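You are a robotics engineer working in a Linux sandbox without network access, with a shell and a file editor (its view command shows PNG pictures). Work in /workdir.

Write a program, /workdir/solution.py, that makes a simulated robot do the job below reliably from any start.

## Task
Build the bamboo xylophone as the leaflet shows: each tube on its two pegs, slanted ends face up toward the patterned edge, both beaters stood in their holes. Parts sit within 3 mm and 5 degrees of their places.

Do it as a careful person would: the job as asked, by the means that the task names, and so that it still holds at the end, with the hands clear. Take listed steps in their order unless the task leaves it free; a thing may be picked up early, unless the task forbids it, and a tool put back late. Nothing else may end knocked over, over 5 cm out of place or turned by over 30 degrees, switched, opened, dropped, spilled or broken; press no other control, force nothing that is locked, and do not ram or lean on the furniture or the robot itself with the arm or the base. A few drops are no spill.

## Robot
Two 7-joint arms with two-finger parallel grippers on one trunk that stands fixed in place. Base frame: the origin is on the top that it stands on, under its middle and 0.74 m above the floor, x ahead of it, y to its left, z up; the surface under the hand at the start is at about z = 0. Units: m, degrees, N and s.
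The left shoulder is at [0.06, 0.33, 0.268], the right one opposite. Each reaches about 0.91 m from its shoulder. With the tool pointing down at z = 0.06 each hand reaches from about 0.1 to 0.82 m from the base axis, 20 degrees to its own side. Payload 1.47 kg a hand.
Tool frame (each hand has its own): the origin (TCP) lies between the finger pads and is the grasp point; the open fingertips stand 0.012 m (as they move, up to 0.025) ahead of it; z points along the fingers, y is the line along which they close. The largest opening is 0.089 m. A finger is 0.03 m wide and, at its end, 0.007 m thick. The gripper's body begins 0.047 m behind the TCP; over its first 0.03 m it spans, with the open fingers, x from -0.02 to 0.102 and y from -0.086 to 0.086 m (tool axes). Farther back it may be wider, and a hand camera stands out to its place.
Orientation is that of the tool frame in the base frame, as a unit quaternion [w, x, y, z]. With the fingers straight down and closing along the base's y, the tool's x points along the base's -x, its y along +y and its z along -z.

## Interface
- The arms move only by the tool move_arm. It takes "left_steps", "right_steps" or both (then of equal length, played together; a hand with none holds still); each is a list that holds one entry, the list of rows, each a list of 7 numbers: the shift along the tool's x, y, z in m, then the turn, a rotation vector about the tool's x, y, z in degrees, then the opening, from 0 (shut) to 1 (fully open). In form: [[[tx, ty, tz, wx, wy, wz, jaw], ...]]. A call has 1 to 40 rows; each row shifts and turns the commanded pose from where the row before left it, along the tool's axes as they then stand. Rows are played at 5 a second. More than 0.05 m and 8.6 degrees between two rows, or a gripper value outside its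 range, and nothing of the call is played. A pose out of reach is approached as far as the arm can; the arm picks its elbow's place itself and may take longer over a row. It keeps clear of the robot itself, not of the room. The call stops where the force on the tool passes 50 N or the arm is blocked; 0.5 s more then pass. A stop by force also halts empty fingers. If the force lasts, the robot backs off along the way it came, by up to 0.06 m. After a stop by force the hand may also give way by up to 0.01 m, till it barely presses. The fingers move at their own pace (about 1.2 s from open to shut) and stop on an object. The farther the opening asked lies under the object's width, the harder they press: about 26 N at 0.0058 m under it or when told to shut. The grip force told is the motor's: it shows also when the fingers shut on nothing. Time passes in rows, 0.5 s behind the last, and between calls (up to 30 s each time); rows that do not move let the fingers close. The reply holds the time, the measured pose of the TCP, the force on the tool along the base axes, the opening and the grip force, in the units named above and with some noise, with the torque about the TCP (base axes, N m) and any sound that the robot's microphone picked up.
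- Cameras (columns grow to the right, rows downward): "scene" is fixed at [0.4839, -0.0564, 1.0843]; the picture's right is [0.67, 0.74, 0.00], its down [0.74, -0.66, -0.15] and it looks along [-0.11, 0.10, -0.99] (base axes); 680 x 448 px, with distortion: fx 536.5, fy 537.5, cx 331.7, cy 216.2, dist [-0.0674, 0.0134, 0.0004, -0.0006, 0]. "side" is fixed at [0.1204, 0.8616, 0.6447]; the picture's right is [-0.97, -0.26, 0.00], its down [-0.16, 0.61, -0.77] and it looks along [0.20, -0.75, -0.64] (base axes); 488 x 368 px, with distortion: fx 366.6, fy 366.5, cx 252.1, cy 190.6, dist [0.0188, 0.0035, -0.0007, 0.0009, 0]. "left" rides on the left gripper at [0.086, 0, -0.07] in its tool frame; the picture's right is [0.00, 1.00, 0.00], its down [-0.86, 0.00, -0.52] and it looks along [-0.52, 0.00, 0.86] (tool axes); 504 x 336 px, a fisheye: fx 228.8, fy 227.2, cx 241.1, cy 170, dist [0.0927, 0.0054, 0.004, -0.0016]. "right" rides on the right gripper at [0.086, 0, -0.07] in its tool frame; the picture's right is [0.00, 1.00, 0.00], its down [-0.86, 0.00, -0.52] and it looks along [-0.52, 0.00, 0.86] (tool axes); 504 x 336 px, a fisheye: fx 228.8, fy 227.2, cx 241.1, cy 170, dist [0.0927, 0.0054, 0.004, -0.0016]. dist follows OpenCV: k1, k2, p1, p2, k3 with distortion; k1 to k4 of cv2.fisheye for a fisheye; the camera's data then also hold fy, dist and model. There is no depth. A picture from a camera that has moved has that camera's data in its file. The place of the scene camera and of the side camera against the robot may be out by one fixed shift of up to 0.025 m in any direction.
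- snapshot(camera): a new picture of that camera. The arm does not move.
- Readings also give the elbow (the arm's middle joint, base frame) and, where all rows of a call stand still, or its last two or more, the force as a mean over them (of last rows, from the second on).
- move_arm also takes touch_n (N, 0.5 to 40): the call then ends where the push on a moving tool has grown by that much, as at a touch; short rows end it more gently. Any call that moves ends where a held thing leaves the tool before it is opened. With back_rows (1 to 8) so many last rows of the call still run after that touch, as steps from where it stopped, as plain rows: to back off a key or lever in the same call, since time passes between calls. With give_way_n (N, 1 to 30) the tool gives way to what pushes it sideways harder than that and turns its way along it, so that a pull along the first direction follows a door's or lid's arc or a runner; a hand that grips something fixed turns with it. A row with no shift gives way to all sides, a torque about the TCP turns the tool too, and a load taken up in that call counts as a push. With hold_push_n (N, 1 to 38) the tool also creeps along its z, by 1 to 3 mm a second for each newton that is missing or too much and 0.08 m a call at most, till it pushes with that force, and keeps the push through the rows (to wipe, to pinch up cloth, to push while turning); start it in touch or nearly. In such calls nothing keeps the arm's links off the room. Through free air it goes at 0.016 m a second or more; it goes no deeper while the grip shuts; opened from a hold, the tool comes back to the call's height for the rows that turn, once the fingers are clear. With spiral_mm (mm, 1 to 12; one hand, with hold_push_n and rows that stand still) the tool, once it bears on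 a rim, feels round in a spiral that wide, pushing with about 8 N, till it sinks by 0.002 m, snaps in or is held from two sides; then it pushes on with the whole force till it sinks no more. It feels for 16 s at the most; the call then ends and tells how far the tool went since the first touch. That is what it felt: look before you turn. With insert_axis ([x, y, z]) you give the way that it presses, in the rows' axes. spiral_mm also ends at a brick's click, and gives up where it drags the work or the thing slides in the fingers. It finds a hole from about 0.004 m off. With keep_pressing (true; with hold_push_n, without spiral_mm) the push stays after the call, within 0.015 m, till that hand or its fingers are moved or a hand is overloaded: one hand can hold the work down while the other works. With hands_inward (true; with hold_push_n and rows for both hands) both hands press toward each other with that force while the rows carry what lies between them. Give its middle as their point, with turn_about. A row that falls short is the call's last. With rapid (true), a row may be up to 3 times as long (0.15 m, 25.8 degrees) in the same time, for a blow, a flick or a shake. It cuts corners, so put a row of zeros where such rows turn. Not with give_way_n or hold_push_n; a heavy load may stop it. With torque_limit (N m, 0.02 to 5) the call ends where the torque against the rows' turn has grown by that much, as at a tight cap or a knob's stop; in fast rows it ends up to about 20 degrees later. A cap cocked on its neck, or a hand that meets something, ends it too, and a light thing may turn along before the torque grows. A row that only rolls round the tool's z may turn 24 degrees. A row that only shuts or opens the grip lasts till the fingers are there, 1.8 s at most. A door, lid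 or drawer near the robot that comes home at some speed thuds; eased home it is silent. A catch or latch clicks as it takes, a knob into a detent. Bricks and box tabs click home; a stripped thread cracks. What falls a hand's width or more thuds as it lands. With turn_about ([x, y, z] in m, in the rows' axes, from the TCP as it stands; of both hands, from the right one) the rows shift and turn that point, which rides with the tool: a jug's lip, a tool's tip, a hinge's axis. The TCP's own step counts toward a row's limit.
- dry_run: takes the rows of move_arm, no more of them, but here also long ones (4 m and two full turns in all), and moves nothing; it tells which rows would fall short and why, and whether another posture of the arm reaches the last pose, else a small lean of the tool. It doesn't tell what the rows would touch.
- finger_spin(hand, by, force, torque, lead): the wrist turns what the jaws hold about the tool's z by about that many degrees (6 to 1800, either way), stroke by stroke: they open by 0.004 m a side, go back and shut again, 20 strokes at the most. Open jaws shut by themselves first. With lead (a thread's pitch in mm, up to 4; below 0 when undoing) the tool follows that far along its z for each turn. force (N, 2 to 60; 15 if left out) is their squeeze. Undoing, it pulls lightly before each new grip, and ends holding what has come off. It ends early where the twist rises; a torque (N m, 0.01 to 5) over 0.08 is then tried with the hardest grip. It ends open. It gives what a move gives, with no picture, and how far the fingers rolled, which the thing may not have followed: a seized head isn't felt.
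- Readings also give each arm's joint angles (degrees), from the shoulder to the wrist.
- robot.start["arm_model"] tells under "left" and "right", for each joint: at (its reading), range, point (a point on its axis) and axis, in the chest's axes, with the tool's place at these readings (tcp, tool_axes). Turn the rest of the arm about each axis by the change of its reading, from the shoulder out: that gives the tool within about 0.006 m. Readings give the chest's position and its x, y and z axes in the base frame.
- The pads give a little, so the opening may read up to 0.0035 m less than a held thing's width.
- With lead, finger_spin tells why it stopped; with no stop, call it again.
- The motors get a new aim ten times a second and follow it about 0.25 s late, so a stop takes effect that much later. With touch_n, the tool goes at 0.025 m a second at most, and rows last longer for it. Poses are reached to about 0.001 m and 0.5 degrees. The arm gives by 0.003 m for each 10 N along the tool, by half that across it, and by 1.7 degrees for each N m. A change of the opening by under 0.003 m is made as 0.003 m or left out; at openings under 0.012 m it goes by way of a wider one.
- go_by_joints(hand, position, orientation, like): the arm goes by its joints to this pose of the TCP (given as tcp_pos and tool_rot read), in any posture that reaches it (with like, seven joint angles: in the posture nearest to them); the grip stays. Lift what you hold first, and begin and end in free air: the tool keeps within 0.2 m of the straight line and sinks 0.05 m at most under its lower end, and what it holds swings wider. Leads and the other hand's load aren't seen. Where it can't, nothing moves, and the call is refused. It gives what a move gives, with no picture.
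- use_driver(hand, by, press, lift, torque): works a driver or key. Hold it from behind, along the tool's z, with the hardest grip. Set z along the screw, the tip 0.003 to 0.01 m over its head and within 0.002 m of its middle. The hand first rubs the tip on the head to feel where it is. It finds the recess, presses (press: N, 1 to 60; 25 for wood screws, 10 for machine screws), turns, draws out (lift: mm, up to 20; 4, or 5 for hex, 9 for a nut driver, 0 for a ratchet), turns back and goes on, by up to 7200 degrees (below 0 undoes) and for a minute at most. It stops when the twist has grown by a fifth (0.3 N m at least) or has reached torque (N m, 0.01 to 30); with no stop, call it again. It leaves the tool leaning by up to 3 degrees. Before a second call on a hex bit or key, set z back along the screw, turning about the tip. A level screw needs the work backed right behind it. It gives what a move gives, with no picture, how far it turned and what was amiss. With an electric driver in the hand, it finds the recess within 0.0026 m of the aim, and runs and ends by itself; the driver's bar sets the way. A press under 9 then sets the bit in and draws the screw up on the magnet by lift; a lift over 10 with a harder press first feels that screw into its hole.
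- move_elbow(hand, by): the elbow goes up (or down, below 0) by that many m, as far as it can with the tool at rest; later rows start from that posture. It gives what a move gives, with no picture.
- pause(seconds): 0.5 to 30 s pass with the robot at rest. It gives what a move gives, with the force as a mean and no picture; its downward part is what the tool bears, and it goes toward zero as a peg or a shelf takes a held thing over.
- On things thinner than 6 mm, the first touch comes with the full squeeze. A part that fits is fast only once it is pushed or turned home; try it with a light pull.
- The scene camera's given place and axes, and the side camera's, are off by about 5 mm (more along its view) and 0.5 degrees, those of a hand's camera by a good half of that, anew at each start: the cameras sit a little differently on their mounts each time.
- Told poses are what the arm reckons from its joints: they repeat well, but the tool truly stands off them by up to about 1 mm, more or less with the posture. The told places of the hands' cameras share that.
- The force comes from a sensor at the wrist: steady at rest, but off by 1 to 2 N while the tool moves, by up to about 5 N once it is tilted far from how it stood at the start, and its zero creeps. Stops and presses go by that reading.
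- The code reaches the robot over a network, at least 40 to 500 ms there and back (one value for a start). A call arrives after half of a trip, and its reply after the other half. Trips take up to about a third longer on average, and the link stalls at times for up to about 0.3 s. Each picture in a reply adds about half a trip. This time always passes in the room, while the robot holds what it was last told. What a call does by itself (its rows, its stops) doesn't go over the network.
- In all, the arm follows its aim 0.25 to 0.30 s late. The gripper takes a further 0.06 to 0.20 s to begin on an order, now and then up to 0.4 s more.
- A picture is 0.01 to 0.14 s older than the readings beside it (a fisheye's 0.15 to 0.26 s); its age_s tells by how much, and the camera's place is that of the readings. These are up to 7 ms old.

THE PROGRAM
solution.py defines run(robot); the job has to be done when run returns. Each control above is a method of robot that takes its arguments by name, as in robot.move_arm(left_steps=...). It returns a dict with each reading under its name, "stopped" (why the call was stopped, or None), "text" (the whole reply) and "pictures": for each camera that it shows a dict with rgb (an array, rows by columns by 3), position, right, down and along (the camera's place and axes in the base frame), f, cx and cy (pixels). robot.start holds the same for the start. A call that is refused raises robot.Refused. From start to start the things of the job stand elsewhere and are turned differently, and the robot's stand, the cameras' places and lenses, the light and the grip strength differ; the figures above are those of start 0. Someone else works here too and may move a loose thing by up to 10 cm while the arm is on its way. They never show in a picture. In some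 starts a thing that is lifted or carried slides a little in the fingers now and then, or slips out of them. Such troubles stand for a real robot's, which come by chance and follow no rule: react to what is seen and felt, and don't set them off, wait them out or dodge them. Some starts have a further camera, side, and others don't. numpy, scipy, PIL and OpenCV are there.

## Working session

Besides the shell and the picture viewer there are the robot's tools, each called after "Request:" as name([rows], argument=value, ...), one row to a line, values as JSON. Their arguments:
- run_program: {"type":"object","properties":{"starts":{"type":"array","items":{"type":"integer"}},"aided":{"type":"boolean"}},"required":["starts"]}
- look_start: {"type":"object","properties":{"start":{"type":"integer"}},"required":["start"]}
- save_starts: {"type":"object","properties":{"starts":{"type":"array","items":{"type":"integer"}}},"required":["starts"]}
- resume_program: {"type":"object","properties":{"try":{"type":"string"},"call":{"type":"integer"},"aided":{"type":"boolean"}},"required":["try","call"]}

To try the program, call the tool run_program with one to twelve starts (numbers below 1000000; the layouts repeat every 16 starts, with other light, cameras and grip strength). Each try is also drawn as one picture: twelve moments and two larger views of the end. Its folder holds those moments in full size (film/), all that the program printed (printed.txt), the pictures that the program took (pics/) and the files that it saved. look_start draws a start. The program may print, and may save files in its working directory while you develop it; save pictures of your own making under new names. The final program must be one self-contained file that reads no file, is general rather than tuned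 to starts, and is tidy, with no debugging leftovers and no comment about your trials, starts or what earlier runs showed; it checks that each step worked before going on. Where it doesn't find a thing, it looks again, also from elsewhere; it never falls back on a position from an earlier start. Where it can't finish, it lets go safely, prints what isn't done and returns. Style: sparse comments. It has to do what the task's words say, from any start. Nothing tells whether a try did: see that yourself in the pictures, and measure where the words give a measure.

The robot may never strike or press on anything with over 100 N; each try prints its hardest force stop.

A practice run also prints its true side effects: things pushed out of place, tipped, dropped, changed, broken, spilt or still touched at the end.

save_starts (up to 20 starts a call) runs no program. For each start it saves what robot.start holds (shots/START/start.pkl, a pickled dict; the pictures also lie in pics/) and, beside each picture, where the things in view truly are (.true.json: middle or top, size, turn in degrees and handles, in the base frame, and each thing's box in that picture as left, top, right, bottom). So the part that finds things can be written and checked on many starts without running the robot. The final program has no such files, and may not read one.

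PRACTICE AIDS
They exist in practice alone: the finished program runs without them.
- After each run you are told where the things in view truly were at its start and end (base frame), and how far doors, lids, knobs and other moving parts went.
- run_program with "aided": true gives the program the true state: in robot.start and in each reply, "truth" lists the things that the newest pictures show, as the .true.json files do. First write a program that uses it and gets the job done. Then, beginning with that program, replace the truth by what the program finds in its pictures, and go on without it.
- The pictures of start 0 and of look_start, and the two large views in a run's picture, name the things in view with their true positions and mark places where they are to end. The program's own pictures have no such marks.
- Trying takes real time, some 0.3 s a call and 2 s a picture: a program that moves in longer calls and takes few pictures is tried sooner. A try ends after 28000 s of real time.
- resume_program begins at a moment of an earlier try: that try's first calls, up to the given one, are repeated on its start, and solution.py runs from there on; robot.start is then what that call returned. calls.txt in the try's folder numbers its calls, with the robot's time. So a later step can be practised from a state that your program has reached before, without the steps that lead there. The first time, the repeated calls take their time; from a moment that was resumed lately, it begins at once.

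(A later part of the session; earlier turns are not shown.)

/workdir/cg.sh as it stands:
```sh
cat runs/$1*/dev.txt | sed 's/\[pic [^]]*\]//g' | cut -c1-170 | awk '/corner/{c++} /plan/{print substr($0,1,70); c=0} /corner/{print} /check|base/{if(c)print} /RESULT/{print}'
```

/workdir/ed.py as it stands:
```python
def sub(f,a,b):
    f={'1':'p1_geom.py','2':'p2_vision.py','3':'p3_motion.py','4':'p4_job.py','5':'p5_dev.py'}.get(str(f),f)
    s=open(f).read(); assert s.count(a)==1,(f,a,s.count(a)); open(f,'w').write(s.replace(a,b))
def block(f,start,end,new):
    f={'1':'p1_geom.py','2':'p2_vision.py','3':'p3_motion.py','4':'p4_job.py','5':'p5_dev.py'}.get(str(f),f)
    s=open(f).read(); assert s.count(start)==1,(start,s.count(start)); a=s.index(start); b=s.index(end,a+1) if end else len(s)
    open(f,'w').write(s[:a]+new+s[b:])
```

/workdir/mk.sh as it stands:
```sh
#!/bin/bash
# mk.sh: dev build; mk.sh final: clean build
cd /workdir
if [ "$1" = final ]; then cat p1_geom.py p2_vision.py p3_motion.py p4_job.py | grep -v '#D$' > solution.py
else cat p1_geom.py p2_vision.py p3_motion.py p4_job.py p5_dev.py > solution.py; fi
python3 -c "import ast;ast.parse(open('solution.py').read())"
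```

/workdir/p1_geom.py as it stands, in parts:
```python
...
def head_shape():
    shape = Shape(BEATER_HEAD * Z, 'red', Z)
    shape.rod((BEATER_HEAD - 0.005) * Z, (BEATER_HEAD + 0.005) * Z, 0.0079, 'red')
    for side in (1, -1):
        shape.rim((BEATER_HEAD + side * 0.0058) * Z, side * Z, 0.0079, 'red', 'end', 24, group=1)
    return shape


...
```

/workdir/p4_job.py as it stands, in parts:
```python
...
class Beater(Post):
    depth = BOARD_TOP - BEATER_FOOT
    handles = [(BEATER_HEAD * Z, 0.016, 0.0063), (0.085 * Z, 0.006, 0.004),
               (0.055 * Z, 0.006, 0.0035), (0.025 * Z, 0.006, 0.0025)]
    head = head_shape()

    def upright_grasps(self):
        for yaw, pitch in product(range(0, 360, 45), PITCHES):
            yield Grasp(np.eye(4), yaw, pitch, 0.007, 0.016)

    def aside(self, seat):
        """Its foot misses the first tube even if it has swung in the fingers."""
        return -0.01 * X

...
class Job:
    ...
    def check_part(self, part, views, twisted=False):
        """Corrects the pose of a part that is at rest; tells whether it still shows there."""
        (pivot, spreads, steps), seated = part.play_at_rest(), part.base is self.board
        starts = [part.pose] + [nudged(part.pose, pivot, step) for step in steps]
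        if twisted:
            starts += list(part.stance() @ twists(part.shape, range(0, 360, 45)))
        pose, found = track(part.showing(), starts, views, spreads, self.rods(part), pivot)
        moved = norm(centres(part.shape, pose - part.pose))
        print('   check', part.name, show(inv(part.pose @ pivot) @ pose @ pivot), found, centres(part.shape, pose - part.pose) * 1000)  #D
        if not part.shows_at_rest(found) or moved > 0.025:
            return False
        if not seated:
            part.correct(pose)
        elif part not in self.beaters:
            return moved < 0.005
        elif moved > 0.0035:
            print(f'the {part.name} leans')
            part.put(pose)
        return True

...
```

```bash
cd /workdir && cat > ed1.py <<'EOF'
from ed import *
sub(4, """        elif moved > 0.0035:
            print(f'the {part.name} leans')
""", """        elif moved > part.allowed_lean:
            print(f'the {part.name} leans')
            part.allowed_lean = min(part.allowed_lean + 0.0002, 0.0035)
""")
sub(4, "    head = head_shape()\n", "    head, allowed_lean = head_shape(), 0.0023\n")
EOF
python3 ed1.py && ./mk.sh
```

```text
(no output)
```

Request:
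run_program(starts=[132,133,134,135,136,137,138,139,140,141,142,143])

```text
start 132: the program ran to its end; ended at 813 s after 587 calls; force stops 0; side effects: none; picture: runs/053_start132/film.png
truly, at the start (base frame, m): xylophone board middle [0.439, -0.217, 0.009], turned -21.0 degrees; trestle middle [0.345, -0.519, 0.07], turned -90.0 degrees; beater middle [0.346, -0.394, 0.063], turned -90.0 degrees; trestle middle [0.393, -0.519, 0.07], turned -90.0 degrees; beater middle [0.394, -0.394, 0.063], turned -90.0 degrees; pink banded bamboo tube middle [0.314, 0.089, 0.009], turned -96.0 degrees; purple banded bamboo tube middle [0.114, -0.481, 0.009], turned 107.0 degrees; blue banded bamboo tube middle [0.169, -0.171, 0.009], turned -81.0 degrees; teal banded bamboo tube middle [0.132, 0.115, 0.009], turned 77.0 degrees; green banded bamboo tube middle [0.201, -0.62, 0.009], turned -162.0 degrees; yellow banded bamboo tube middle [0.139, -0.09, 0.009], turned 69.0 degrees; orange banded bamboo tube middle [0.232, 0.315, 0.009], turned 123.0 degrees; red banded bamboo tube middle [0.194, 0.018, 0.009], turned 97.0 degrees; xylophone leaflet middle [0.556, 0.161, 0.133], turned -88.0 degrees; trestle stand middle [0.369, -0.505, 0.009], turned -90.0 degrees; lantern leaflet middle [0.551, -0.58, 0.133], turned 90.0 degrees
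truly, at the end (base frame, m): xylophone board middle [0.439, -0.217, 0.009], turned -21.0 degrees; trestle middle [0.455, -0.181, 0.07], turned -14.0 degrees; beater middle [0.329, -0.149, 0.063], turned -21.0 degrees; trestle middle [0.427, -0.255, 0.07], turned -28.0 degrees; beater middle [0.311, -0.196, 0.063], turned -65.0 degrees; pink banded bamboo tube middle [0.349, -0.182, 0.066], turned -21.0 degrees; purple banded bamboo tube middle [0.375, -0.192, 0.074], turned -21.0 degrees; blue banded bamboo tube middle [0.401, -0.202, 0.082], turned -21.0 degrees; teal banded bamboo tube middle [0.427, -0.212, 0.09], turned -21.0 degrees; green banded bamboo tube middle [0.453, -0.222, 0.098], turned -21.0 degrees; yellow banded bamboo tube middle [0.479, -0.232, 0.106], turned -21.0 degrees; orange banded bamboo tube middle [0.505, -0.243, 0.114], turned -21.0 degrees; red banded bamboo tube middle [0.532, -0.251, 0.122], turned -21.0 degrees
The xylophone is built.
cpu 73 pics 128

start 133: the program ran to its end; ended at 928 s after 622 calls; force stops 0; side effects: none; picture: runs/053_start133/film.png
truly, at the start (base frame, m): xylophone board middle [0.434, -0.011, 0.009], turned 174.0 degrees; trestle middle [0.311, -0.285, 0.07], turned -111.0 degrees; beater middle [0.357, -0.17, 0.063], turned -111.0 degrees; trestle middle [0.356, -0.303, 0.07], turned -111.0 degrees; beater middle [0.402, -0.187, 0.063], turned -111.0 degrees; pink banded bamboo tube middle [0.29, 0.327, 0.009], turned -98.0 degrees; purple banded bamboo tube middle [0.105, -0.234, 0.009], turned -71.0 degrees; blue banded bamboo tube middle [0.328, 0.221, 0.009], turned -91.0 degrees; teal banded bamboo tube middle [0.274, 0.45, 0.009], turned -102.0 degrees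; green banded bamboo tube middle [0.128, -0.029, 0.009], turned 138.0 degrees; yellow banded bamboo tube middle [0.237, 0.16, 0.009], turned -107.0 degrees; orange banded bamboo tube middle [0.311, 0.391, 0.009], turned -90.0 degrees; red banded bamboo tube middle [0.335, 0.277, 0.009], turned -90.0 degrees; grooved post middle [0.715, 0.175, 0.073], turned 90.0 degrees; trestle stand middle [0.339, -0.281, 0.009], turned -111.0 degrees; grooved post middle [0.715, 0.215, 0.073], turned 90.0 degrees
truly, at the end (base frame, m): xylophone board middle [0.434, -0.011, 0.009], turned 174.0 degrees; trestle middle [0.437, 0.029, 0.07], turned 167.0 degrees; beater middle [0.557, -0.049, 0.063], turned -97.0 degrees; trestle middle [0.429, -0.05, 0.07], turned -179.0 degrees; beater middle [0.563, 0.001, 0.063], turned -51.0 degrees; pink banded bamboo tube middle [0.532, -0.022, 0.066], turned 174.0 degrees; purple banded bamboo tube middle [0.504, -0.019, 0.074], turned 174.0 degrees; blue banded bamboo tube middle [0.477, -0.015, 0.082], turned 174.0 degrees; teal banded bamboo tube middle [0.448, -0.013, 0.09], turned 174.0 degrees; green banded bamboo tube middle [0.421, -0.01, 0.098], turned 174.0 degrees; yellow banded bamboo tube middle [0.393, -0.007, 0.106], turned 174.0 degrees; orange banded bamboo tube middle [0.366, -0.004, 0.114], turned 174.0 degrees; red banded bamboo tube middle [0.337, -0.001, 0.122], turned 174.0 degrees
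the beater 1 leans
the beater 1 leans
The xylophone is built.
cpu 80 pics 136

start 134: the program ran to its end; ended at 835 s after 569 calls; force stops 0; side effects: none; picture: runs/053_start134/film.png
truly, at the start (base frame, m): xylophone board middle [0.377, 0.101, 0.009], turned -82.0 degrees; trestle middle [0.356, -0.26, 0.07], turned -84.0 degrees; beater middle [0.344, -0.136, 0.063], turned -84.0 degrees; trestle middle [0.404, -0.255, 0.07], turned -84.0 degrees; beater middle [0.392, -0.131, 0.063], turned -84.0 degrees; pink banded bamboo tube middle [0.209, 0.291, 0.009], turned -54.0 degrees; purple banded bamboo tube middle [0.194, -0.027, 0.009], turned 24.0 degrees; blue banded bamboo tube middle [0.539, 0.035, 0.009], turned 158.0 degrees; teal banded bamboo tube middle [0.198, 0.568, 0.009], turned -62.0 degrees; green banded bamboo tube middle [0.113, -0.175, 0.009], turned 101.0 degrees; yellow banded bamboo tube middle [0.168, 0.137, 0.009], turned 11.0 degrees; orange banded bamboo tube middle [0.355, 0.449, 0.009], turned -74.0 degrees; red banded bamboo tube middle [0.284, 0.37, 0.009], turned -87.0 degrees; trestle stand middle [0.378, -0.244, 0.009], turned -84.0 degrees; lantern leaflet middle [0.551, -0.28, 0.133], turned 90.0 degrees; xylophone leaflet middle [0.559, 0.48, 0.133], turned -90.0 degrees
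truly, at the end (base frame, m): xylophone board middle [0.377, 0.101, 0.009], turned -82.0 degrees; trestle middle [0.338, 0.095, 0.07], turned -88.0 degrees; beater middle [0.334, 0.223, 0.063], turned -37.0 degrees; trestle middle [0.417, 0.106, 0.07], turned -75.0 degrees; beater middle [0.383, 0.231, 0.063], turned -37.0 degrees; pink banded bamboo tube middle [0.363, 0.199, 0.066], turned -82.0 degrees; purple banded bamboo tube middle [0.367, 0.172, 0.074], turned -82.0 degrees; blue banded bamboo tube middle [0.371, 0.144, 0.082], turned -82.0 degrees; teal banded bamboo tube middle [0.375, 0.116, 0.09], turned -82.0 degrees; green banded bamboo tube middle [0.379, 0.088, 0.098], turned -82.0 degrees; yellow banded bamboo tube middle [0.384, 0.06, 0.106], turned -81.0 degrees; orange banded bamboo tube middle [0.388, 0.033, 0.114], turned -82.0 degrees; red banded bamboo tube middle [0.392, 0.005, 0.122], turned -82.0 degrees
The xylophone is built.
cpu 73 pics 126

start 135: the program ran to its end; ended at 1042 s after 736 calls; force stops 0; side effects: none; picture: runs/053_start135/film.png
truly, at the start (base frame, m): xylophone board middle [0.405, 0.033, 0.009], turned 174.0 degrees; trestle middle [0.33, -0.287, 0.07], turned -101.0 degrees; beater middle [0.354, -0.165, 0.063], turned -101.0 degrees; trestle middle [0.377, -0.296, 0.07], turned -101.0 degrees; beater middle [0.401, -0.174, 0.063], turned -101.0 degrees; pink banded bamboo tube middle [0.16, 0.2, 0.009], turned -63.0 degrees; purple banded bamboo tube middle [0.205, -0.241, 0.009], turned 180.0 degrees; blue banded bamboo tube middle [0.327, 0.195, 0.009], turned 75.0 degrees; teal banded bamboo tube middle [0.259, 0.438, 0.009], turned -97.0 degrees; green banded bamboo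 tube middle [0.186, -0.019, 0.009], turned 32.0 degrees; yellow banded bamboo tube middle [0.346, 0.261, 0.009], turned -89.0 degrees; orange banded bamboo tube middle [0.165, 0.532, 0.009], turned 100.0 degrees; red banded bamboo tube middle [0.318, 0.37, 0.009], turned -79.0 degrees; lantern leaflet middle [0.551, -0.33, 0.133], turned 90.0 degrees; xylophone leaflet middle [0.558, 0.381, 0.133], turned -93.0 degrees; trestle stand middle [0.356, -0.278, 0.009], turned -101.0 degrees
truly, at the end (base frame, m): xylophone board middle [0.406, 0.033, 0.009], turned 175.0 degrees; trestle middle [0.409, 0.072, 0.07], turned 168.0 degrees; beater middle [0.532, -0.004, 0.063], turned -95.0 degrees; trestle middle [0.402, -0.007, 0.07], turned -179.0 degrees; beater middle [0.535, 0.046, 0.063], turned -6.0 degrees; pink banded bamboo tube middle [0.504, 0.023, 0.066], turned 174.0 degrees; purple banded bamboo tube middle [0.477, 0.027, 0.074], turned 174.0 degrees; blue banded bamboo tube middle [0.449, 0.028, 0.082], turned 175.0 degrees; teal banded bamboo tube middle [0.421, 0.031, 0.09], turned 175.0 degrees; green banded bamboo tube middle [0.393, 0.034, 0.098], turned 175.0 degrees; yellow banded bamboo tube middle [0.366, 0.036, 0.106], turned 174.0 degrees; orange banded bamboo tube middle [0.338, 0.039, 0.114], turned 175.0 degrees; red banded bamboo tube middle [0.31, 0.041, 0.122], turned 175.0 degrees
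the left arm stopped: stopped in row 4 (left hand): the force on the tool changed by as much as was asked; the commanded pose now lies on the row's li
the beater 2 leans
the beater 2 leans
The xylophone is built.
cpu 85 pics 165

start 136: the program ran to its end; ended at 923 s after 650 calls; force stops 0; side effects: none; picture: runs/053_start136/film.png
truly, at the start (base frame, m): xylophone board middle [0.42, 0.11, 0.009], turned 91.0 degrees; trestle middle [0.365, -0.261, 0.07], turned -88.0 degrees; beater middle [0.363, -0.137, 0.063], turned -88.0 degrees; trestle middle [0.413, -0.26, 0.07], turned -88.0 degrees; beater middle [0.411, -0.135, 0.063], turned -88.0 degrees; pink banded bamboo tube middle [0.197, 0.474, 0.009], turned 74.0 degrees; purple banded bamboo tube middle [0.219, -0.046, 0.009], turned -3.0 degrees; blue banded bamboo tube middle [0.295, 0.311, 0.009], turned -110.0 degrees; teal banded bamboo tube middle [0.312, 0.533, 0.009], turned -93.0 degrees; green banded bamboo tube middle [0.192, -0.194, 0.009], turned -68.0 degrees; yellow banded bamboo tube middle [0.147, 0.174, 0.009], turned 33.0 degrees; orange banded bamboo tube middle [0.346, 0.608, 0.009], turned 75.0 degrees; red banded bamboo tube middle [0.319, 0.385, 0.009], turned -99.0 degrees; trestle stand middle [0.389, -0.247, 0.009], turned -88.0 degrees; lantern leaflet middle [0.551, -0.28, 0.133], turned 90.0 degrees; xylophone leaflet middle [0.559, 0.48, 0.133], turned -90.0 degrees
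truly, at the end (base frame, m): xylophone board middle [0.42, 0.11, 0.009], turned 91.0 degrees; trestle middle [0.46, 0.112, 0.07], turned 84.0 degrees; beater middle [0.447, -0.017, 0.063], turned -89.0 degrees; trestle middle [0.38, 0.111, 0.07], turned 97.0 degrees; beater middle [0.397, -0.017, 0.063], turned -70.0 degrees; pink banded bamboo tube middle [0.421, 0.012, 0.066], turned 91.0 degrees; purple banded bamboo tube middle [0.421, 0.04, 0.074], turned 91.0 degrees; blue banded bamboo tube middle [0.42, 0.068, 0.082], turned 91.0 degrees; teal banded bamboo tube middle [0.42, 0.095, 0.09], turned 91.0 degrees; green banded bamboo tube middle [0.42, 0.123, 0.098], turned 91.0 degrees; yellow banded bamboo tube middle [0.42, 0.151, 0.106], turned 91.0 degrees; orange banded bamboo tube middle [0.42, 0.179, 0.114], turned 91.0 degrees; red banded bamboo tube middle [0.42, 0.208, 0.122], turned 91.0 degrees
the pink tube is not where it was; looking again
the beater 1 leans
The xylophone is built.
cpu 87 pics 142

start 137: the program ran to its end; ended at 1218 s after 750 calls; force stops 0; side effects: none; picture: runs/053_start137/film.png
truly, at the start (base frame, m): xylophone board middle [0.452, -0.009, 0.009], turned 0.0 degrees; trestle middle [0.342, -0.331, 0.07], turned -94.0 degrees; beater middle [0.353, -0.207, 0.063], turned -94.0 degrees; trestle middle [0.39, -0.335, 0.07], turned -94.0 degrees; beater middle [0.401, -0.211, 0.063], turned -94.0 degrees; pink banded bamboo tube middle [0.311, 0.53, 0.009], turned -77.0 degrees; purple banded bamboo tube middle [0.216, -0.314, 0.009], turned -98.0 degrees; blue banded bamboo tube middle [0.243, 0.111, 0.009], turned -90.0 degrees; teal banded bamboo tube middle [0.252, 0.411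, 0.009], turned -170.0 degrees; green banded bamboo tube middle [0.159, -0.155, 0.009], turned 0.0 degrees; yellow banded bamboo tube middle [0.209, -0.009, 0.009], turned 174.0 degrees; orange banded bamboo tube middle [0.264, 0.293, 0.009], turned -84.0 degrees; red banded bamboo tube middle [0.204, 0.231, 0.009], turned -98.0 degrees; lantern leaflet middle [0.551, -0.38, 0.133], turned 90.0 degrees; trestle stand middle [0.367, -0.32, 0.009], turned -94.0 degrees; grooved post middle [0.715, 0.175, 0.073], turned 90.0 degrees
truly, at the end (base frame, m): xylophone board middle [0.452, -0.01, 0.009], turned 0.0 degrees; trestle middle [0.453, 0.03, 0.07], turned 7.0 degrees; beater middle [0.325, 0.014, 0.063], turned -44.0 degrees; trestle middle [0.453, -0.05, 0.07], turned -6.0 degrees; beater middle [0.325, -0.036, 0.063], turned -90.0 degrees; pink banded bamboo tube middle [0.354, -0.01, 0.066], turned -1.0 degrees; purple banded bamboo tube middle [0.381, -0.01, 0.074], turned 0.0 degrees; blue banded bamboo tube middle [0.41, -0.01, 0.082], turned 0.0 degrees; teal banded bamboo tube middle [0.437, -0.01, 0.09], turned 0.0 degrees; green banded bamboo tube middle [0.466, -0.009, 0.098], turned 0.0 degrees; yellow banded bamboo tube middle [0.493, -0.01, 0.106], turned 0.0 degrees; orange banded bamboo tube middle [0.521, -0.009, 0.114], turned 0.0 degrees; red banded bamboo tube middle [0.549, -0.01, 0.122], turned 0.0 degrees
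the orange tube is not where it was; looking again
the beater 2 leans
The xylophone is built.
cpu 98 pics 159

start 138: the program ran to its end; ended at 888 s after 593 calls; force stops 0; side effects: none; picture: runs/053_start138/film.png
truly, at the start (base frame, m): xylophone board middle [0.456, -0.213, 0.009], turned -175.0 degrees; trestle middle [0.269, -0.531, 0.07], turned -111.0 degrees; beater middle [0.315, -0.415, 0.063], turned -111.0 degrees; trestle middle [0.314, -0.548, 0.07], turned -111.0 degrees; beater middle [0.359, -0.432, 0.063], turned -111.0 degrees; pink banded bamboo tube middle [0.176, 0.056, 0.009], turned -138.0 degrees; purple banded bamboo tube middle [0.221, -0.337, 0.009], turned 95.0 degrees; blue banded bamboo tube middle [0.158, -0.122, 0.009], turned 1.0 degrees; teal banded bamboo tube middle [0.186, 0.201, 0.009], turned -139.0 degrees; green banded bamboo tube middle [0.052, -0.497, 0.009], turned -163.0 degrees; yellow banded bamboo tube middle [0.417, -0.061, 0.009], turned 86.0 degrees; orange banded bamboo tube middle [0.343, 0.073, 0.009], turned -97.0 degrees; red banded bamboo tube middle [0.348, 0.013, 0.009], turned -92.0 degrees; trestle stand middle [0.296, -0.527, 0.009], turned -111.0 degrees; xylophone leaflet middle [0.559, 0.18, 0.133], turned -90.0 degrees; grooved post middle [0.715, -0.025, 0.073], turned 90.0 degrees
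truly, at the end (base frame, m): xylophone board middle [0.456, -0.212, 0.009], turned -175.0 degrees; trestle middle [0.452, -0.173, 0.07], turned 178.0 degrees; beater middle [0.581, -0.177, 0.063], turned -85.0 degrees; trestle middle [0.459, -0.252, 0.07], turned -168.0 degrees; beater middle [0.586, -0.226, 0.063], turned -85.0 degrees; pink banded bamboo tube middle [0.555, -0.204, 0.066], turned -175.0 degrees; purple banded bamboo tube middle [0.527, -0.207, 0.074], turned -175.0 degrees; blue banded bamboo tube middle [0.499, -0.208, 0.082], turned -175.0 degrees; teal banded bamboo tube middle [0.471, -0.212, 0.09], turned -175.0 degrees; green banded bamboo tube middle [0.444, -0.214, 0.098], turned -175.0 degrees; yellow banded bamboo tube middle [0.416, -0.217, 0.106], turned -175.0 degrees; orange banded bamboo tube middle [0.388, -0.219, 0.114], turned -175.0 degrees; red banded bamboo tube middle [0.36, -0.221, 0.122], turned -175.0 degrees
The xylophone is built.
cpu 71 pics 132

start 139: the program ran to its end; ended at 775 s after 547 calls; force stops 0; side effects: none; picture: runs/053_start139/film.png
truly, at the start (base frame, m): xylophone board middle [0.341, 0.082, 0.009], turned -93.0 degrees; trestle middle [0.329, -0.261, 0.07], turned -89.0 degrees; beater middle [0.328, -0.137, 0.063], turned -89.0 degrees; trestle middle [0.377, -0.26, 0.07], turned -89.0 degrees; beater middle [0.376, -0.136, 0.063], turned -89.0 degrees; pink banded bamboo tube middle [0.391, 0.4, 0.009], turned -73.0 degrees; purple banded bamboo tube middle [0.212, -0.229, 0.009], turned 79.0 degrees; blue banded bamboo tube middle [0.543, 0.11, 0.009], turned -162.0 degrees; teal banded bamboo tube middle [0.35, 0.53, 0.009], turned -167.0 degrees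; green banded bamboo tube middle [0.169, -0.077, 0.009], turned -21.0 degrees; yellow banded bamboo tube middle [0.169, 0.119, 0.009], turned -148.0 degrees; orange banded bamboo tube middle [0.285, 0.273, 0.009], turned 91.0 degrees; red banded bamboo tube middle [0.229, 0.329, 0.009], turned -101.0 degrees; trestle stand middle [0.352, -0.247, 0.009], turned -89.0 degrees; lantern leaflet middle [0.551, -0.28, 0.133], turned 90.0 degrees; xylophone leaflet middle [0.559, 0.48, 0.133], turned -90.0 degrees
truly, at the end (base frame, m): xylophone board middle [0.341, 0.081, 0.009], turned -93.0 degrees; trestle middle [0.301, 0.082, 0.07], turned -100.0 degrees; beater middle [0.374, 0.208, 0.063], turned -48.0 degrees; trestle middle [0.381, 0.077, 0.07], turned -87.0 degrees; beater middle [0.323, 0.21, 0.063], turned -49.0 degrees; pink banded bamboo tube middle [0.346, 0.179, 0.066], turned -92.0 degrees; purple banded bamboo tube middle [0.345, 0.15, 0.074], turned -93.0 degrees; blue banded bamboo tube middle [0.344, 0.122, 0.082], turned -93.0 degrees; teal banded bamboo tube middle [0.343, 0.095, 0.09], turned -93.0 degrees; green banded bamboo tube middle [0.34, 0.067, 0.098], turned -93.0 degrees; yellow banded bamboo tube middle [0.339, 0.039, 0.106], turned -93.0 degrees; orange banded bamboo tube middle [0.337, 0.011, 0.114], turned -94.0 degrees; red banded bamboo tube middle [0.336, -0.018, 0.122], turned -93.0 degrees
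The xylophone is built.
cpu 73 pics 120

start 140: the program ran to its end; ended at 1027 s after 631 calls; force stops 0; side effects: none; picture: runs/053_start140/film.png
truly, at the start (base frame, m): xylophone board middle [0.454, 0.092, 0.009], turned -164.0 degrees; trestle middle [0.334, -0.221, 0.07], turned -97.0 degrees; beater middle [0.35, -0.097, 0.063], turned -97.0 degrees; trestle middle [0.382, -0.227, 0.07], turned -97.0 degrees; beater middle [0.397, -0.103, 0.063], turned -97.0 degrees; pink banded bamboo tube middle [0.244, 0.331, 0.009], turned 110.0 degrees; purple banded bamboo tube middle [0.146, 0.016, 0.009], turned -52.0 degrees; blue banded bamboo tube middle [0.2, 0.183, 0.009], turned -29.0 degrees; teal banded bamboo tube middle [0.302, 0.566, 0.009], turned -128.0 degrees; green banded bamboo tube middle [0.137, -0.14, 0.009], turned -58.0 degrees; yellow banded bamboo tube middle [0.352, 0.252, 0.009], turned -95.0 degrees; orange banded bamboo tube middle [0.272, 0.472, 0.009], turned -90.0 degrees; red banded bamboo tube middle [0.289, 0.414, 0.009], turned 76.0 degrees; trestle stand middle [0.359, -0.21, 0.009], turned -97.0 degrees; lantern leaflet middle [0.551, -0.28, 0.133], turned 90.0 degrees; xylophone leaflet middle [0.56, 0.477, 0.133], turned -93.0 degrees
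truly, at the end (base frame, m): xylophone board middle [0.454, 0.093, 0.009], turned -164.0 degrees; trestle middle [0.442, 0.13, 0.07], turned -171.0 degrees; beater middle [0.57, 0.152, 0.063], turned -74.0 degrees; trestle middle [0.464, 0.054, 0.07], turned -157.0 degrees; beater middle [0.584, 0.104, 0.063], turned -30.0 degrees; pink banded bamboo tube middle [0.549, 0.12, 0.066], turned -164.0 degrees; purple banded bamboo tube middle [0.522, 0.111, 0.074], turned -164.0 degrees; blue banded bamboo tube middle [0.495, 0.104, 0.082], turned -164.0 degrees; teal banded bamboo tube middle [0.468, 0.097, 0.09], turned -164.0 degrees; green banded bamboo tube middle [0.441, 0.088, 0.098], turned -164.0 degrees; yellow banded bamboo tube middle [0.415, 0.081, 0.106], turned -164.0 degrees; orange banded bamboo tube middle [0.388, 0.073, 0.114], turned -164.0 degrees; red banded bamboo tube middle [0.361, 0.065, 0.122], turned -164.0 degrees
the beater 1 leans
the beater 2 leans
The xylophone is built.
cpu 80 pics 139

start 141: the program ran to its end; ended at 960 s after 614 calls; force stops 0; side effects: none; picture: runs/053_start141/film.png
truly, at the start (base frame, m): xylophone board middle [0.382, 0.105, 0.009], turned -96.0 degrees; trestle middle [0.341, -0.251, 0.07], turned -78.0 degrees; beater middle [0.317, -0.129, 0.063], turned -78.0 degrees; trestle middle [0.388, -0.241, 0.07], turned -78.0 degrees; beater middle [0.364, -0.119, 0.063], turned -78.0 degrees; pink banded bamboo tube middle [0.253, 0.431, 0.009], turned -85.0 degrees; purple banded bamboo tube middle [0.183, 0.151, 0.009], turned 51.0 degrees; blue banded bamboo tube middle [0.33, 0.329, 0.009], turned -90.0 degrees; teal banded bamboo tube middle [0.331, 0.602, 0.009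], turned -85.0 degrees; green banded bamboo tube middle [0.208, -0.141, 0.009], turned 2.0 degrees; yellow banded bamboo tube middle [0.309, 0.293, 0.009], turned -90.0 degrees; orange banded bamboo tube middle [0.299, 0.503, 0.009], turned -83.0 degrees; red banded bamboo tube middle [0.318, 0.373, 0.009], turned -95.0 degrees; xylophone leaflet middle [0.559, 0.48, 0.133], turned -90.0 degrees; lantern leaflet middle [0.551, -0.28, 0.133], turned 90.0 degrees; trestle stand middle [0.362, -0.233, 0.009], turned -78.0 degrees
truly, at the end (base frame, m): xylophone board middle [0.382, 0.105, 0.009], turned -96.0 degrees; trestle middle [0.343, 0.109, 0.07], turned -103.0 degrees; beater middle [0.421, 0.229, 0.063], turned -50.0 degrees; trestle middle [0.422, 0.1, 0.07], turned -90.0 degrees; beater middle [0.371, 0.234, 0.063], turned -51.0 degrees; pink banded bamboo tube middle [0.394, 0.203, 0.066], turned -96.0 degrees; purple banded bamboo tube middle [0.391, 0.175, 0.074], turned -96.0 degrees; blue banded bamboo tube middle [0.387, 0.147, 0.082], turned -96.0 degrees; teal banded bamboo tube middle [0.384, 0.119, 0.09], turned -97.0 degrees; green banded bamboo tube middle [0.381, 0.093, 0.098], turned -96.0 degrees; yellow banded bamboo tube middle [0.378, 0.064, 0.106], turned -97.0 degrees; orange banded bamboo tube middle [0.375, 0.036, 0.114], turned -97.0 degrees; red banded bamboo tube middle [0.372, 0.009, 0.122], turned -96.0 degrees
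the green tube is not where it was; looking again
The xylophone is built.
cpu 87 pics 137

start 142: the program ran to its end; ended at 804 s after 584 calls; force stops 0; side effects: none; picture: runs/053_start142/film.png
truly, at the start (base frame, m): xylophone board middle [0.306, 0.231, 0.009], turned 175.0 degrees; trestle middle [0.326, -0.026, 0.07], turned -98.0 degrees; beater middle [0.345, 0.097, 0.063], turned -98.0 degrees; trestle middle [0.373, -0.033, 0.07], turned -98.0 degrees; beater middle [0.392, 0.091, 0.063], turned -98.0 degrees; pink banded bamboo tube middle [0.294, 0.571, 0.009], turned -102.0 degrees; purple banded bamboo tube middle [0.118, 0.009, 0.009], turned 130.0 degrees; blue banded bamboo tube middle [0.288, 0.427, 0.009], turned -99.0 degrees; teal banded bamboo tube middle [0.23, 0.675, 0.009], turned 35.0 degrees; green banded bamboo tube middle [0.189, -0.175, 0.009], turned -14.0 degrees; yellow banded bamboo tube middle [0.262, 0.376, 0.009], turned -85.0 degrees; orange banded bamboo tube middle [0.131, 0.506, 0.009], turned -68.0 degrees; red banded bamboo tube middle [0.335, 0.486, 0.009], turned -87.0 degrees; lantern leaflet middle [0.551, -0.18, 0.133], turned 90.0 degrees; trestle stand middle [0.351, -0.016, 0.009], turned -98.0 degrees; lantern roof middle [0.75, 0.02, 0.031], turned 90.0 degrees
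truly, at the end (base frame, m): xylophone board middle [0.306, 0.231, 0.009], turned 175.0 degrees; trestle middle [0.308, 0.271, 0.07], turned 168.0 degrees; beater middle [0.435, 0.246, 0.063], turned -50.0 degrees; trestle middle [0.302, 0.192, 0.07], turned -178.0 degrees; beater middle [0.431, 0.196, 0.063], turned -96.0 degrees; pink banded bamboo tube middle [0.403, 0.223, 0.066], turned 175.0 degrees; purple banded bamboo tube middle [0.376, 0.226, 0.074], turned 175.0 degrees; blue banded bamboo tube middle [0.349, 0.227, 0.082], turned 175.0 degrees; teal banded bamboo tube middle [0.321, 0.23, 0.09], turned 175.0 degrees; green banded bamboo tube middle [0.293, 0.232, 0.098], turned 175.0 degrees; yellow banded bamboo tube middle [0.265, 0.234, 0.106], turned 175.0 degrees; orange banded bamboo tube middle [0.236, 0.237, 0.114], turned 175.0 degrees; red banded bamboo tube middle [0.208, 0.239, 0.122], turned 175.0 degrees
the beater 1 leans
The xylophone is built.
cpu 81 pics 128

start 143: the program ran to its end; ended at 1215 s after 906 calls; force stops 0; side effects: none; picture: runs/053_start143/film.png
truly, at the start (base frame, m): xylophone board middle [0.298, 0.049, 0.009], turned -2.0 degrees; trestle middle [0.364, -0.325, 0.07], turned -92.0 degrees; beater middle [0.37, -0.201, 0.063], turned -92.0 degrees; trestle middle [0.412, -0.327, 0.07], turned -92.0 degrees; beater middle [0.418, -0.202, 0.063], turned -92.0 degrees; pink banded bamboo tube middle [0.327, 0.356, 0.009], turned -73.0 degrees; purple banded bamboo tube middle [0.195, -0.244, 0.009], turned 178.0 degrees; blue banded bamboo tube middle [0.318, 0.236, 0.009], turned -86.0 degrees; teal banded bamboo tube middle [0.338, 0.48, 0.009], turned 12.0 degrees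; green banded bamboo tube middle [0.356, -0.123, 0.009], turned 73.0 degrees; yellow banded bamboo tube middle [0.362, 0.188, 0.009], turned -86.0 degrees; orange banded bamboo tube middle [0.41, 0.444, 0.009], turned -1.0 degrees; red banded bamboo tube middle [0.284, 0.287, 0.009], turned -90.0 degrees; trestle stand middle [0.389, -0.313, 0.009], turned -92.0 degrees; lantern leaflet middle [0.551, -0.38, 0.133], turned 90.0 degrees; xylophone leaflet middle [0.566, 0.371, 0.133], turned -91.0 degrees
truly, at the end (base frame, m): xylophone board middle [0.298, 0.049, 0.009], turned -2.0 degrees; trestle middle [0.301, 0.089, 0.07], turned 5.0 degrees; beater middle [0.171, 0.077, 0.063], turned -47.0 degrees; trestle middle [0.298, 0.009, 0.07], turned -9.0 degrees; beater middle [0.17, 0.027, 0.063], turned 88.0 degrees; pink banded bamboo tube middle [0.2, 0.052, 0.066], turned -3.0 degrees; purple banded bamboo tube middle [0.228, 0.051, 0.074], turned -2.0 degrees; blue banded bamboo tube middle [0.256, 0.05, 0.082], turned -3.0 degrees; teal banded bamboo tube middle [0.284, 0.05, 0.09], turned -2.0 degrees; green banded bamboo tube middle [0.312, 0.048, 0.098], turned -2.0 degrees; yellow banded bamboo tube middle [0.34, 0.047, 0.106], turned -2.0 degrees; orange banded bamboo tube middle [0.367, 0.047, 0.114], turned -2.0 degrees; red banded bamboo tube middle [0.395, 0.046, 0.122], turned -2.0 degrees
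the beater 1 leans
the beater 1 leans
the beater 1 leans
the beater 1 leans
the beater 1 leans
the beater 1 leans
the beater 1 leans
The xylophone is built.
cpu 113 pics 202
```

```bash
cd /workdir && grep -n "arm stopped" -B12 -A3 runs/053_start135/dev.txt | cut -c1-230; echo; for s in 143; do echo "--- $s"; sed -n '/== beater 1/,$p' runs/053_start$s/dev.txt | sed 's/\[pic \([0-9]*\) c[0-9]* t=\([0-9]*\)\]/@\1/g' | grep -E "check beater|leans|corner|plan|down|felt" | sed -E 's/check (beater .) \[[^]]*\]/\1/; s/ +/ /g' | cut -c1-110; done
```

```text
75-   align [-0.67  0.1  26.99 -0.1   0.21 -0.37]
76-   down 0.0 0.0 [ 0.12 -1.05  0.18] [0.1 0.3 1.2] stopped in row 20 (right hand): the force on the tool changed by as much as was 
77-   [pic 39 c175 t=284]   held [ 0.07 -0.02 -0.    0.04 -0.17 -0.05] [0.85 0.86 0.8  0.91] 0.0181
78-   is at [-0.91 -0.18  0.18 -0.06 -0.35 -0.15]
79-   [pic 40 c179 t=289]   base board 3 [ 0.01  0.56  0.28 -0.16 -0.09 -0.02] [0.82 0.69 0.72 0.76]
80-   base board 0 [ 0.08 -0.34  0.05  0.05  0.04 -0.02] [0.93 0.91 0.   0.96]
81-   check pink tube [-0.93 -0.22 -0.02  0.16 -0.06 -0.26] [0.93 0.81 0.64 0.9 ] [ 0.12 -0.95 -0.02]
82-== purple tube 288.9 241.8
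83-   options 56 41
84-   plan True left [ -0.    -2.78  19.81 180.     0.   172.  ] 2.27 [ 68.42  21.64   3.71  65.18   6.25  95.73 -18.  ] [ 42.41  18.71  -8.01 108.92   6.3   57.77 -64.88] height 0.16
85-   [pic 41 c188 t=305]   check purple tube [ 0.52  0.32 -1.55 -0.17 -0.24 -2.77] [0.92 0.91 0.62 0.92] [-0.31  0.52 -1.55]
86-   [pic 42 c191 t=309]   check purple tube [-0.02 -0.1   0.82  0.03 -0.17  0.61] [0.91 0.91 0.69 0.94] [ 0.1  -0.03  0.82]
87:the left arm stopped: stopped in row 4 (left hand): the force on the tool changed by as much as was asked; the commanded pose now lies on the row's line, as far along as the tool got; looking again
88-   [pic 43 c200 t=328]   [pic 44 c203 t=331]   [pic 45 c206 t=334]   [pic 46 c211 t=344]   [pic 47 c214 t=348]   [pic 48 c217 t=351]   base board 3 [-1.1  -0.02 -0.38  0.06  0.07 -0.02] [0.83 0.41 0.79 0.67]
89-   base board 0 [ 0.33 -0.22 -0.2   0.08  0.01  0.02] [0.88 0.96 0.   0.9 ]
90-   base stand 2 [ 1.5   0.67  0.3  -0.64  0.04 -0.12] [0.44 0.88 0.08 0.75]

--- 143
 plan True right [ -0. -6.52 21.22 -90. 15. -180. ] 1.64 [ 20.08 -28.31 4.27 123.67 -6.21 73.56 -153. ] [ 52.6
 @114 beater 1 [0.67 0.89 0. 0.89] [ 0.44 0.63 -0.04]
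 @115 beater 1 [0.67 0.89 0. 0.89] [ 0.23 -0.21 0. ]
 down 0.0 0.0 [ 0.56 -0.3 0.32] [-0.2 0.3 0.9] stopped in row 15 (right hand): the force on the tool changed b
 felt 4.285338073044035 4.0
 corner [-1.18 0.71 0. ] [-0.79 0.31 -0. ] [-0.2 0.8 0.6]
 beater 1 [0.67 0.89 0. 0.89] [-6.11 -2.64 -0.22]
the beater 1 leans
 plan True right [ -0. 0. 18.2 135. 0. 180. ] 0.03 [ 73.95 -22.57 1.88 116.38 -2.3 83.87 -12. ] [ 74.06 -13.47
 @122 beater 1 [0.67 0.89 0. 0.89] [-0.38 -0.82 -0.05]
 @123 beater 1 [0.67 0.89 0. 0.89] [-0.1 0.17 -0. ]
 down 0.0 0.0 [ 0.03 -0.03 -0.19] [0.3 0.1 0.9] stopped in row 14 (right hand): the force on the tool changed 
 felt 3.9466818967887707 4.0
 corner [-1.18 1.31 0. ] [-0.29 0.07 -0. ] [1.8 0.6 1.4]
 beater 1 [0.67 0.89 0. 0.89] [-2.93 -1.14 -0.05]
the beater 1 leans
 plan True right [ -0. -0. 18.2 -90. 0. 180. ] 0.01 [ 73.42 -20.75 0.67 114.54 -1.21 85.14 -149. ] [ 73.83 -13
 @130 beater 1 [0.67 0.89 0. 0.89] [-0.13 0.07 -0. ]
 @131 beater 1 [0.67 0.78 0. 0.78] [0.21 0.45 0.01]
 down 0.0 0.0 [ 0.13 0.51 -0.08] [0.3 0. 1. ] stopped in row 14 (right hand): the force on the tool changed by
 felt 3.911172376803805 4.0
 corner [-0.96 1.23 0. ] [-0.15 0.93 -0. ] [0.9 0.2 0.4]
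 beater 1 [0.67 0.89 0. 0.89] [-2.31 -3.26 -0.08]
the beater 1 leans
 plan True right [ -0. 0. 18.2 180. 0. 180. ] 0.01 [ 74.85 -22.6 -0.86 116.32 -1.1 84.14 -59. ] [ 75.31 -13.48
 @138 beater 1 [0.67 0.89 0. 0.89] [ 0.31 -0.08 0. ]
 @139 beater 1 [0.67 0.89 0. 0.89] [ 0.14 -0.25 -0.01]
 down 0.0 0.0 [ 0.34 0.09 -0.51] [0.2 0. 1. ] stopped in row 14 (right hand): the force on the tool changed by
 felt 3.6671920741305435 4.0
 corner [-0.96 1.21 0. ] [-0.48 -0.11 -0. ] [2. 1.4 1.5]
 beater 1 [0.67 0.89 0. 0.89] [-2.85 -1.12 -0.05]
the beater 1 leans
 plan True right [ 0. 0. 18.2 90. 0. 180. ] 0.24 [ 73.33 -20.7 0.72 114.5 -1.15 85.14 31. ] [ 79.01 -13.53 -4.
 @146 beater 1 [0.67 0.89 0. 0.89] [-0.36 0.28 -0.01]
 @147 beater 1 [0.67 0.89 0. 0.89] [-0.13 -0.41 -0.01]
 down 0.0 0.0 [-0.03 0.38 0.77] [0.1 0.2 1. ] stopped in row 14 (right hand): the force on the tool changed by
 felt 4.659934793827987 4.0
 corner [-1.38 1.37 0. ] [ 0.33 0.09 -0. ] [2.3 0.5 1.2]
 beater 1 [0.67 0.89 0. 0.89] [ 0.5 8.21 -0.34]
the beater 1 leans
 plan True right [ -0. -0. 18.2 -135. 0. -180. ] 0.01 [ 73.84 -13.31 0.41 106.75 -0.91 91.14 -149. ] [ 73.96 -
 @154 beater 1 [0.67 0.89 0. 0.89] [ 0.65 0.06 -0.01]
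 @155 beater 1 [0.67 0.74 0. 0.74] [-0.32 0.07 -0. ]
 down 0.0 0.0 [ 0.27 0.95 -0.02] [0.3 0. 1.1] stopped in row 15 (right hand): the force on the tool changed by
 felt 4.127430873022059 4.0
 corner [-0.73 1.03 0. ] [-0.48 0.53 -0. ] [0.9 0.1 0.6]
 beater 1 [0.67 0.85 0. 0.85] [ 7.19 8.27 -0.6 ]
the beater 1 leans
 plan True right [ 0. 0. 18.2 45. 0. 180. ] 0.21 [ 73.03 -12.09 -2.04 105.4 1.9 92.49 28. ] [ 77.56 -13.5 -3.1
 @162 beater 1 [0.67 0.89 0. 0.89] [-0.55 -0.61 0.09]
 @163 beater 1 [0.67 0.89 0. 0.89] [-0.17 -0.07 0.02]
 down 0.0 0.0 [-0.13 0.09 -0.02] [ 0.1 -0.1 1. ] stopped in row 14 (right hand): the force on the tool changed
 felt 4.009314497089967 4.0
 corner [-1.17 1.45 0. ] [-0. 0.54 -0. ] [2.1 0.7 1.6]
 beater 1 [0.67 0.89 0. 0.89] [-2.2 -3.16 -0.07]
the beater 1 leans
 plan True right [ 0. -0. 18.2 -0. 0. 180. ] 0.23 [ 72.26 -22.16 0.85 115.94 -0.37 84.13 30. ] [ 78.4 -13.56 -
 @170 beater 1 [0.67 0.89 0. 0.89] [-0.26 0.4 0.01]
 @171 beater 1 [0.67 0.89 0. 0.89] [-0.13 -0.09 -0.01]
 down 0.0 0.0 [ 0.11 0.54 -0.01] [ 0.4 -0.1 1.1] stopped in row 14 (right hand): the force on the tool changed
 felt 3.84211261100092 4.0
 corner [-0.79 1.28 0. ] [-0.12 -0.03 -0. ] [2.4 0.3 0.7]
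 beater 1 [0.67 0.89 0. 0.89] [ 0.71 0.61 -0. ]
 plan True right [ -0. 0. 18.2 180. 0. 180. ] 0.19 [ 22.74 -25.37 -0.91 117.77 0.45 88.8 -66. ] [ 48.34 -4.9 2
 @178 beater 2 [0.67 0.89 0. 0.89] [-0.34 -0.86 -0. ]
 @179 beater 2 [0.67 0.89 0. 0.89] [0.07 0.22 0. ]
 down 0.0 0.0 [ 0.29 -0.12 0.11] [ 0.3 -0.1 0.8] stopped in row 14 (right hand): the force on the tool changed
 felt 4.1266725533367525 4.0
 corner [-1.27 1.05 0. ] [-0.69 -0.69 -0. ] [1.3 1.5 0.8]
 beater 2 [0.67 0.89 0. 0.89] [-0.32 -0.34 -0. ]
 beater 1 [0.8 0.95 0. 0.95] [ 0.11 -0.1 0. ]
 beater 2 [0.8 0.85 0. 0.85] [-0.19 -0.53 -0. ]
```

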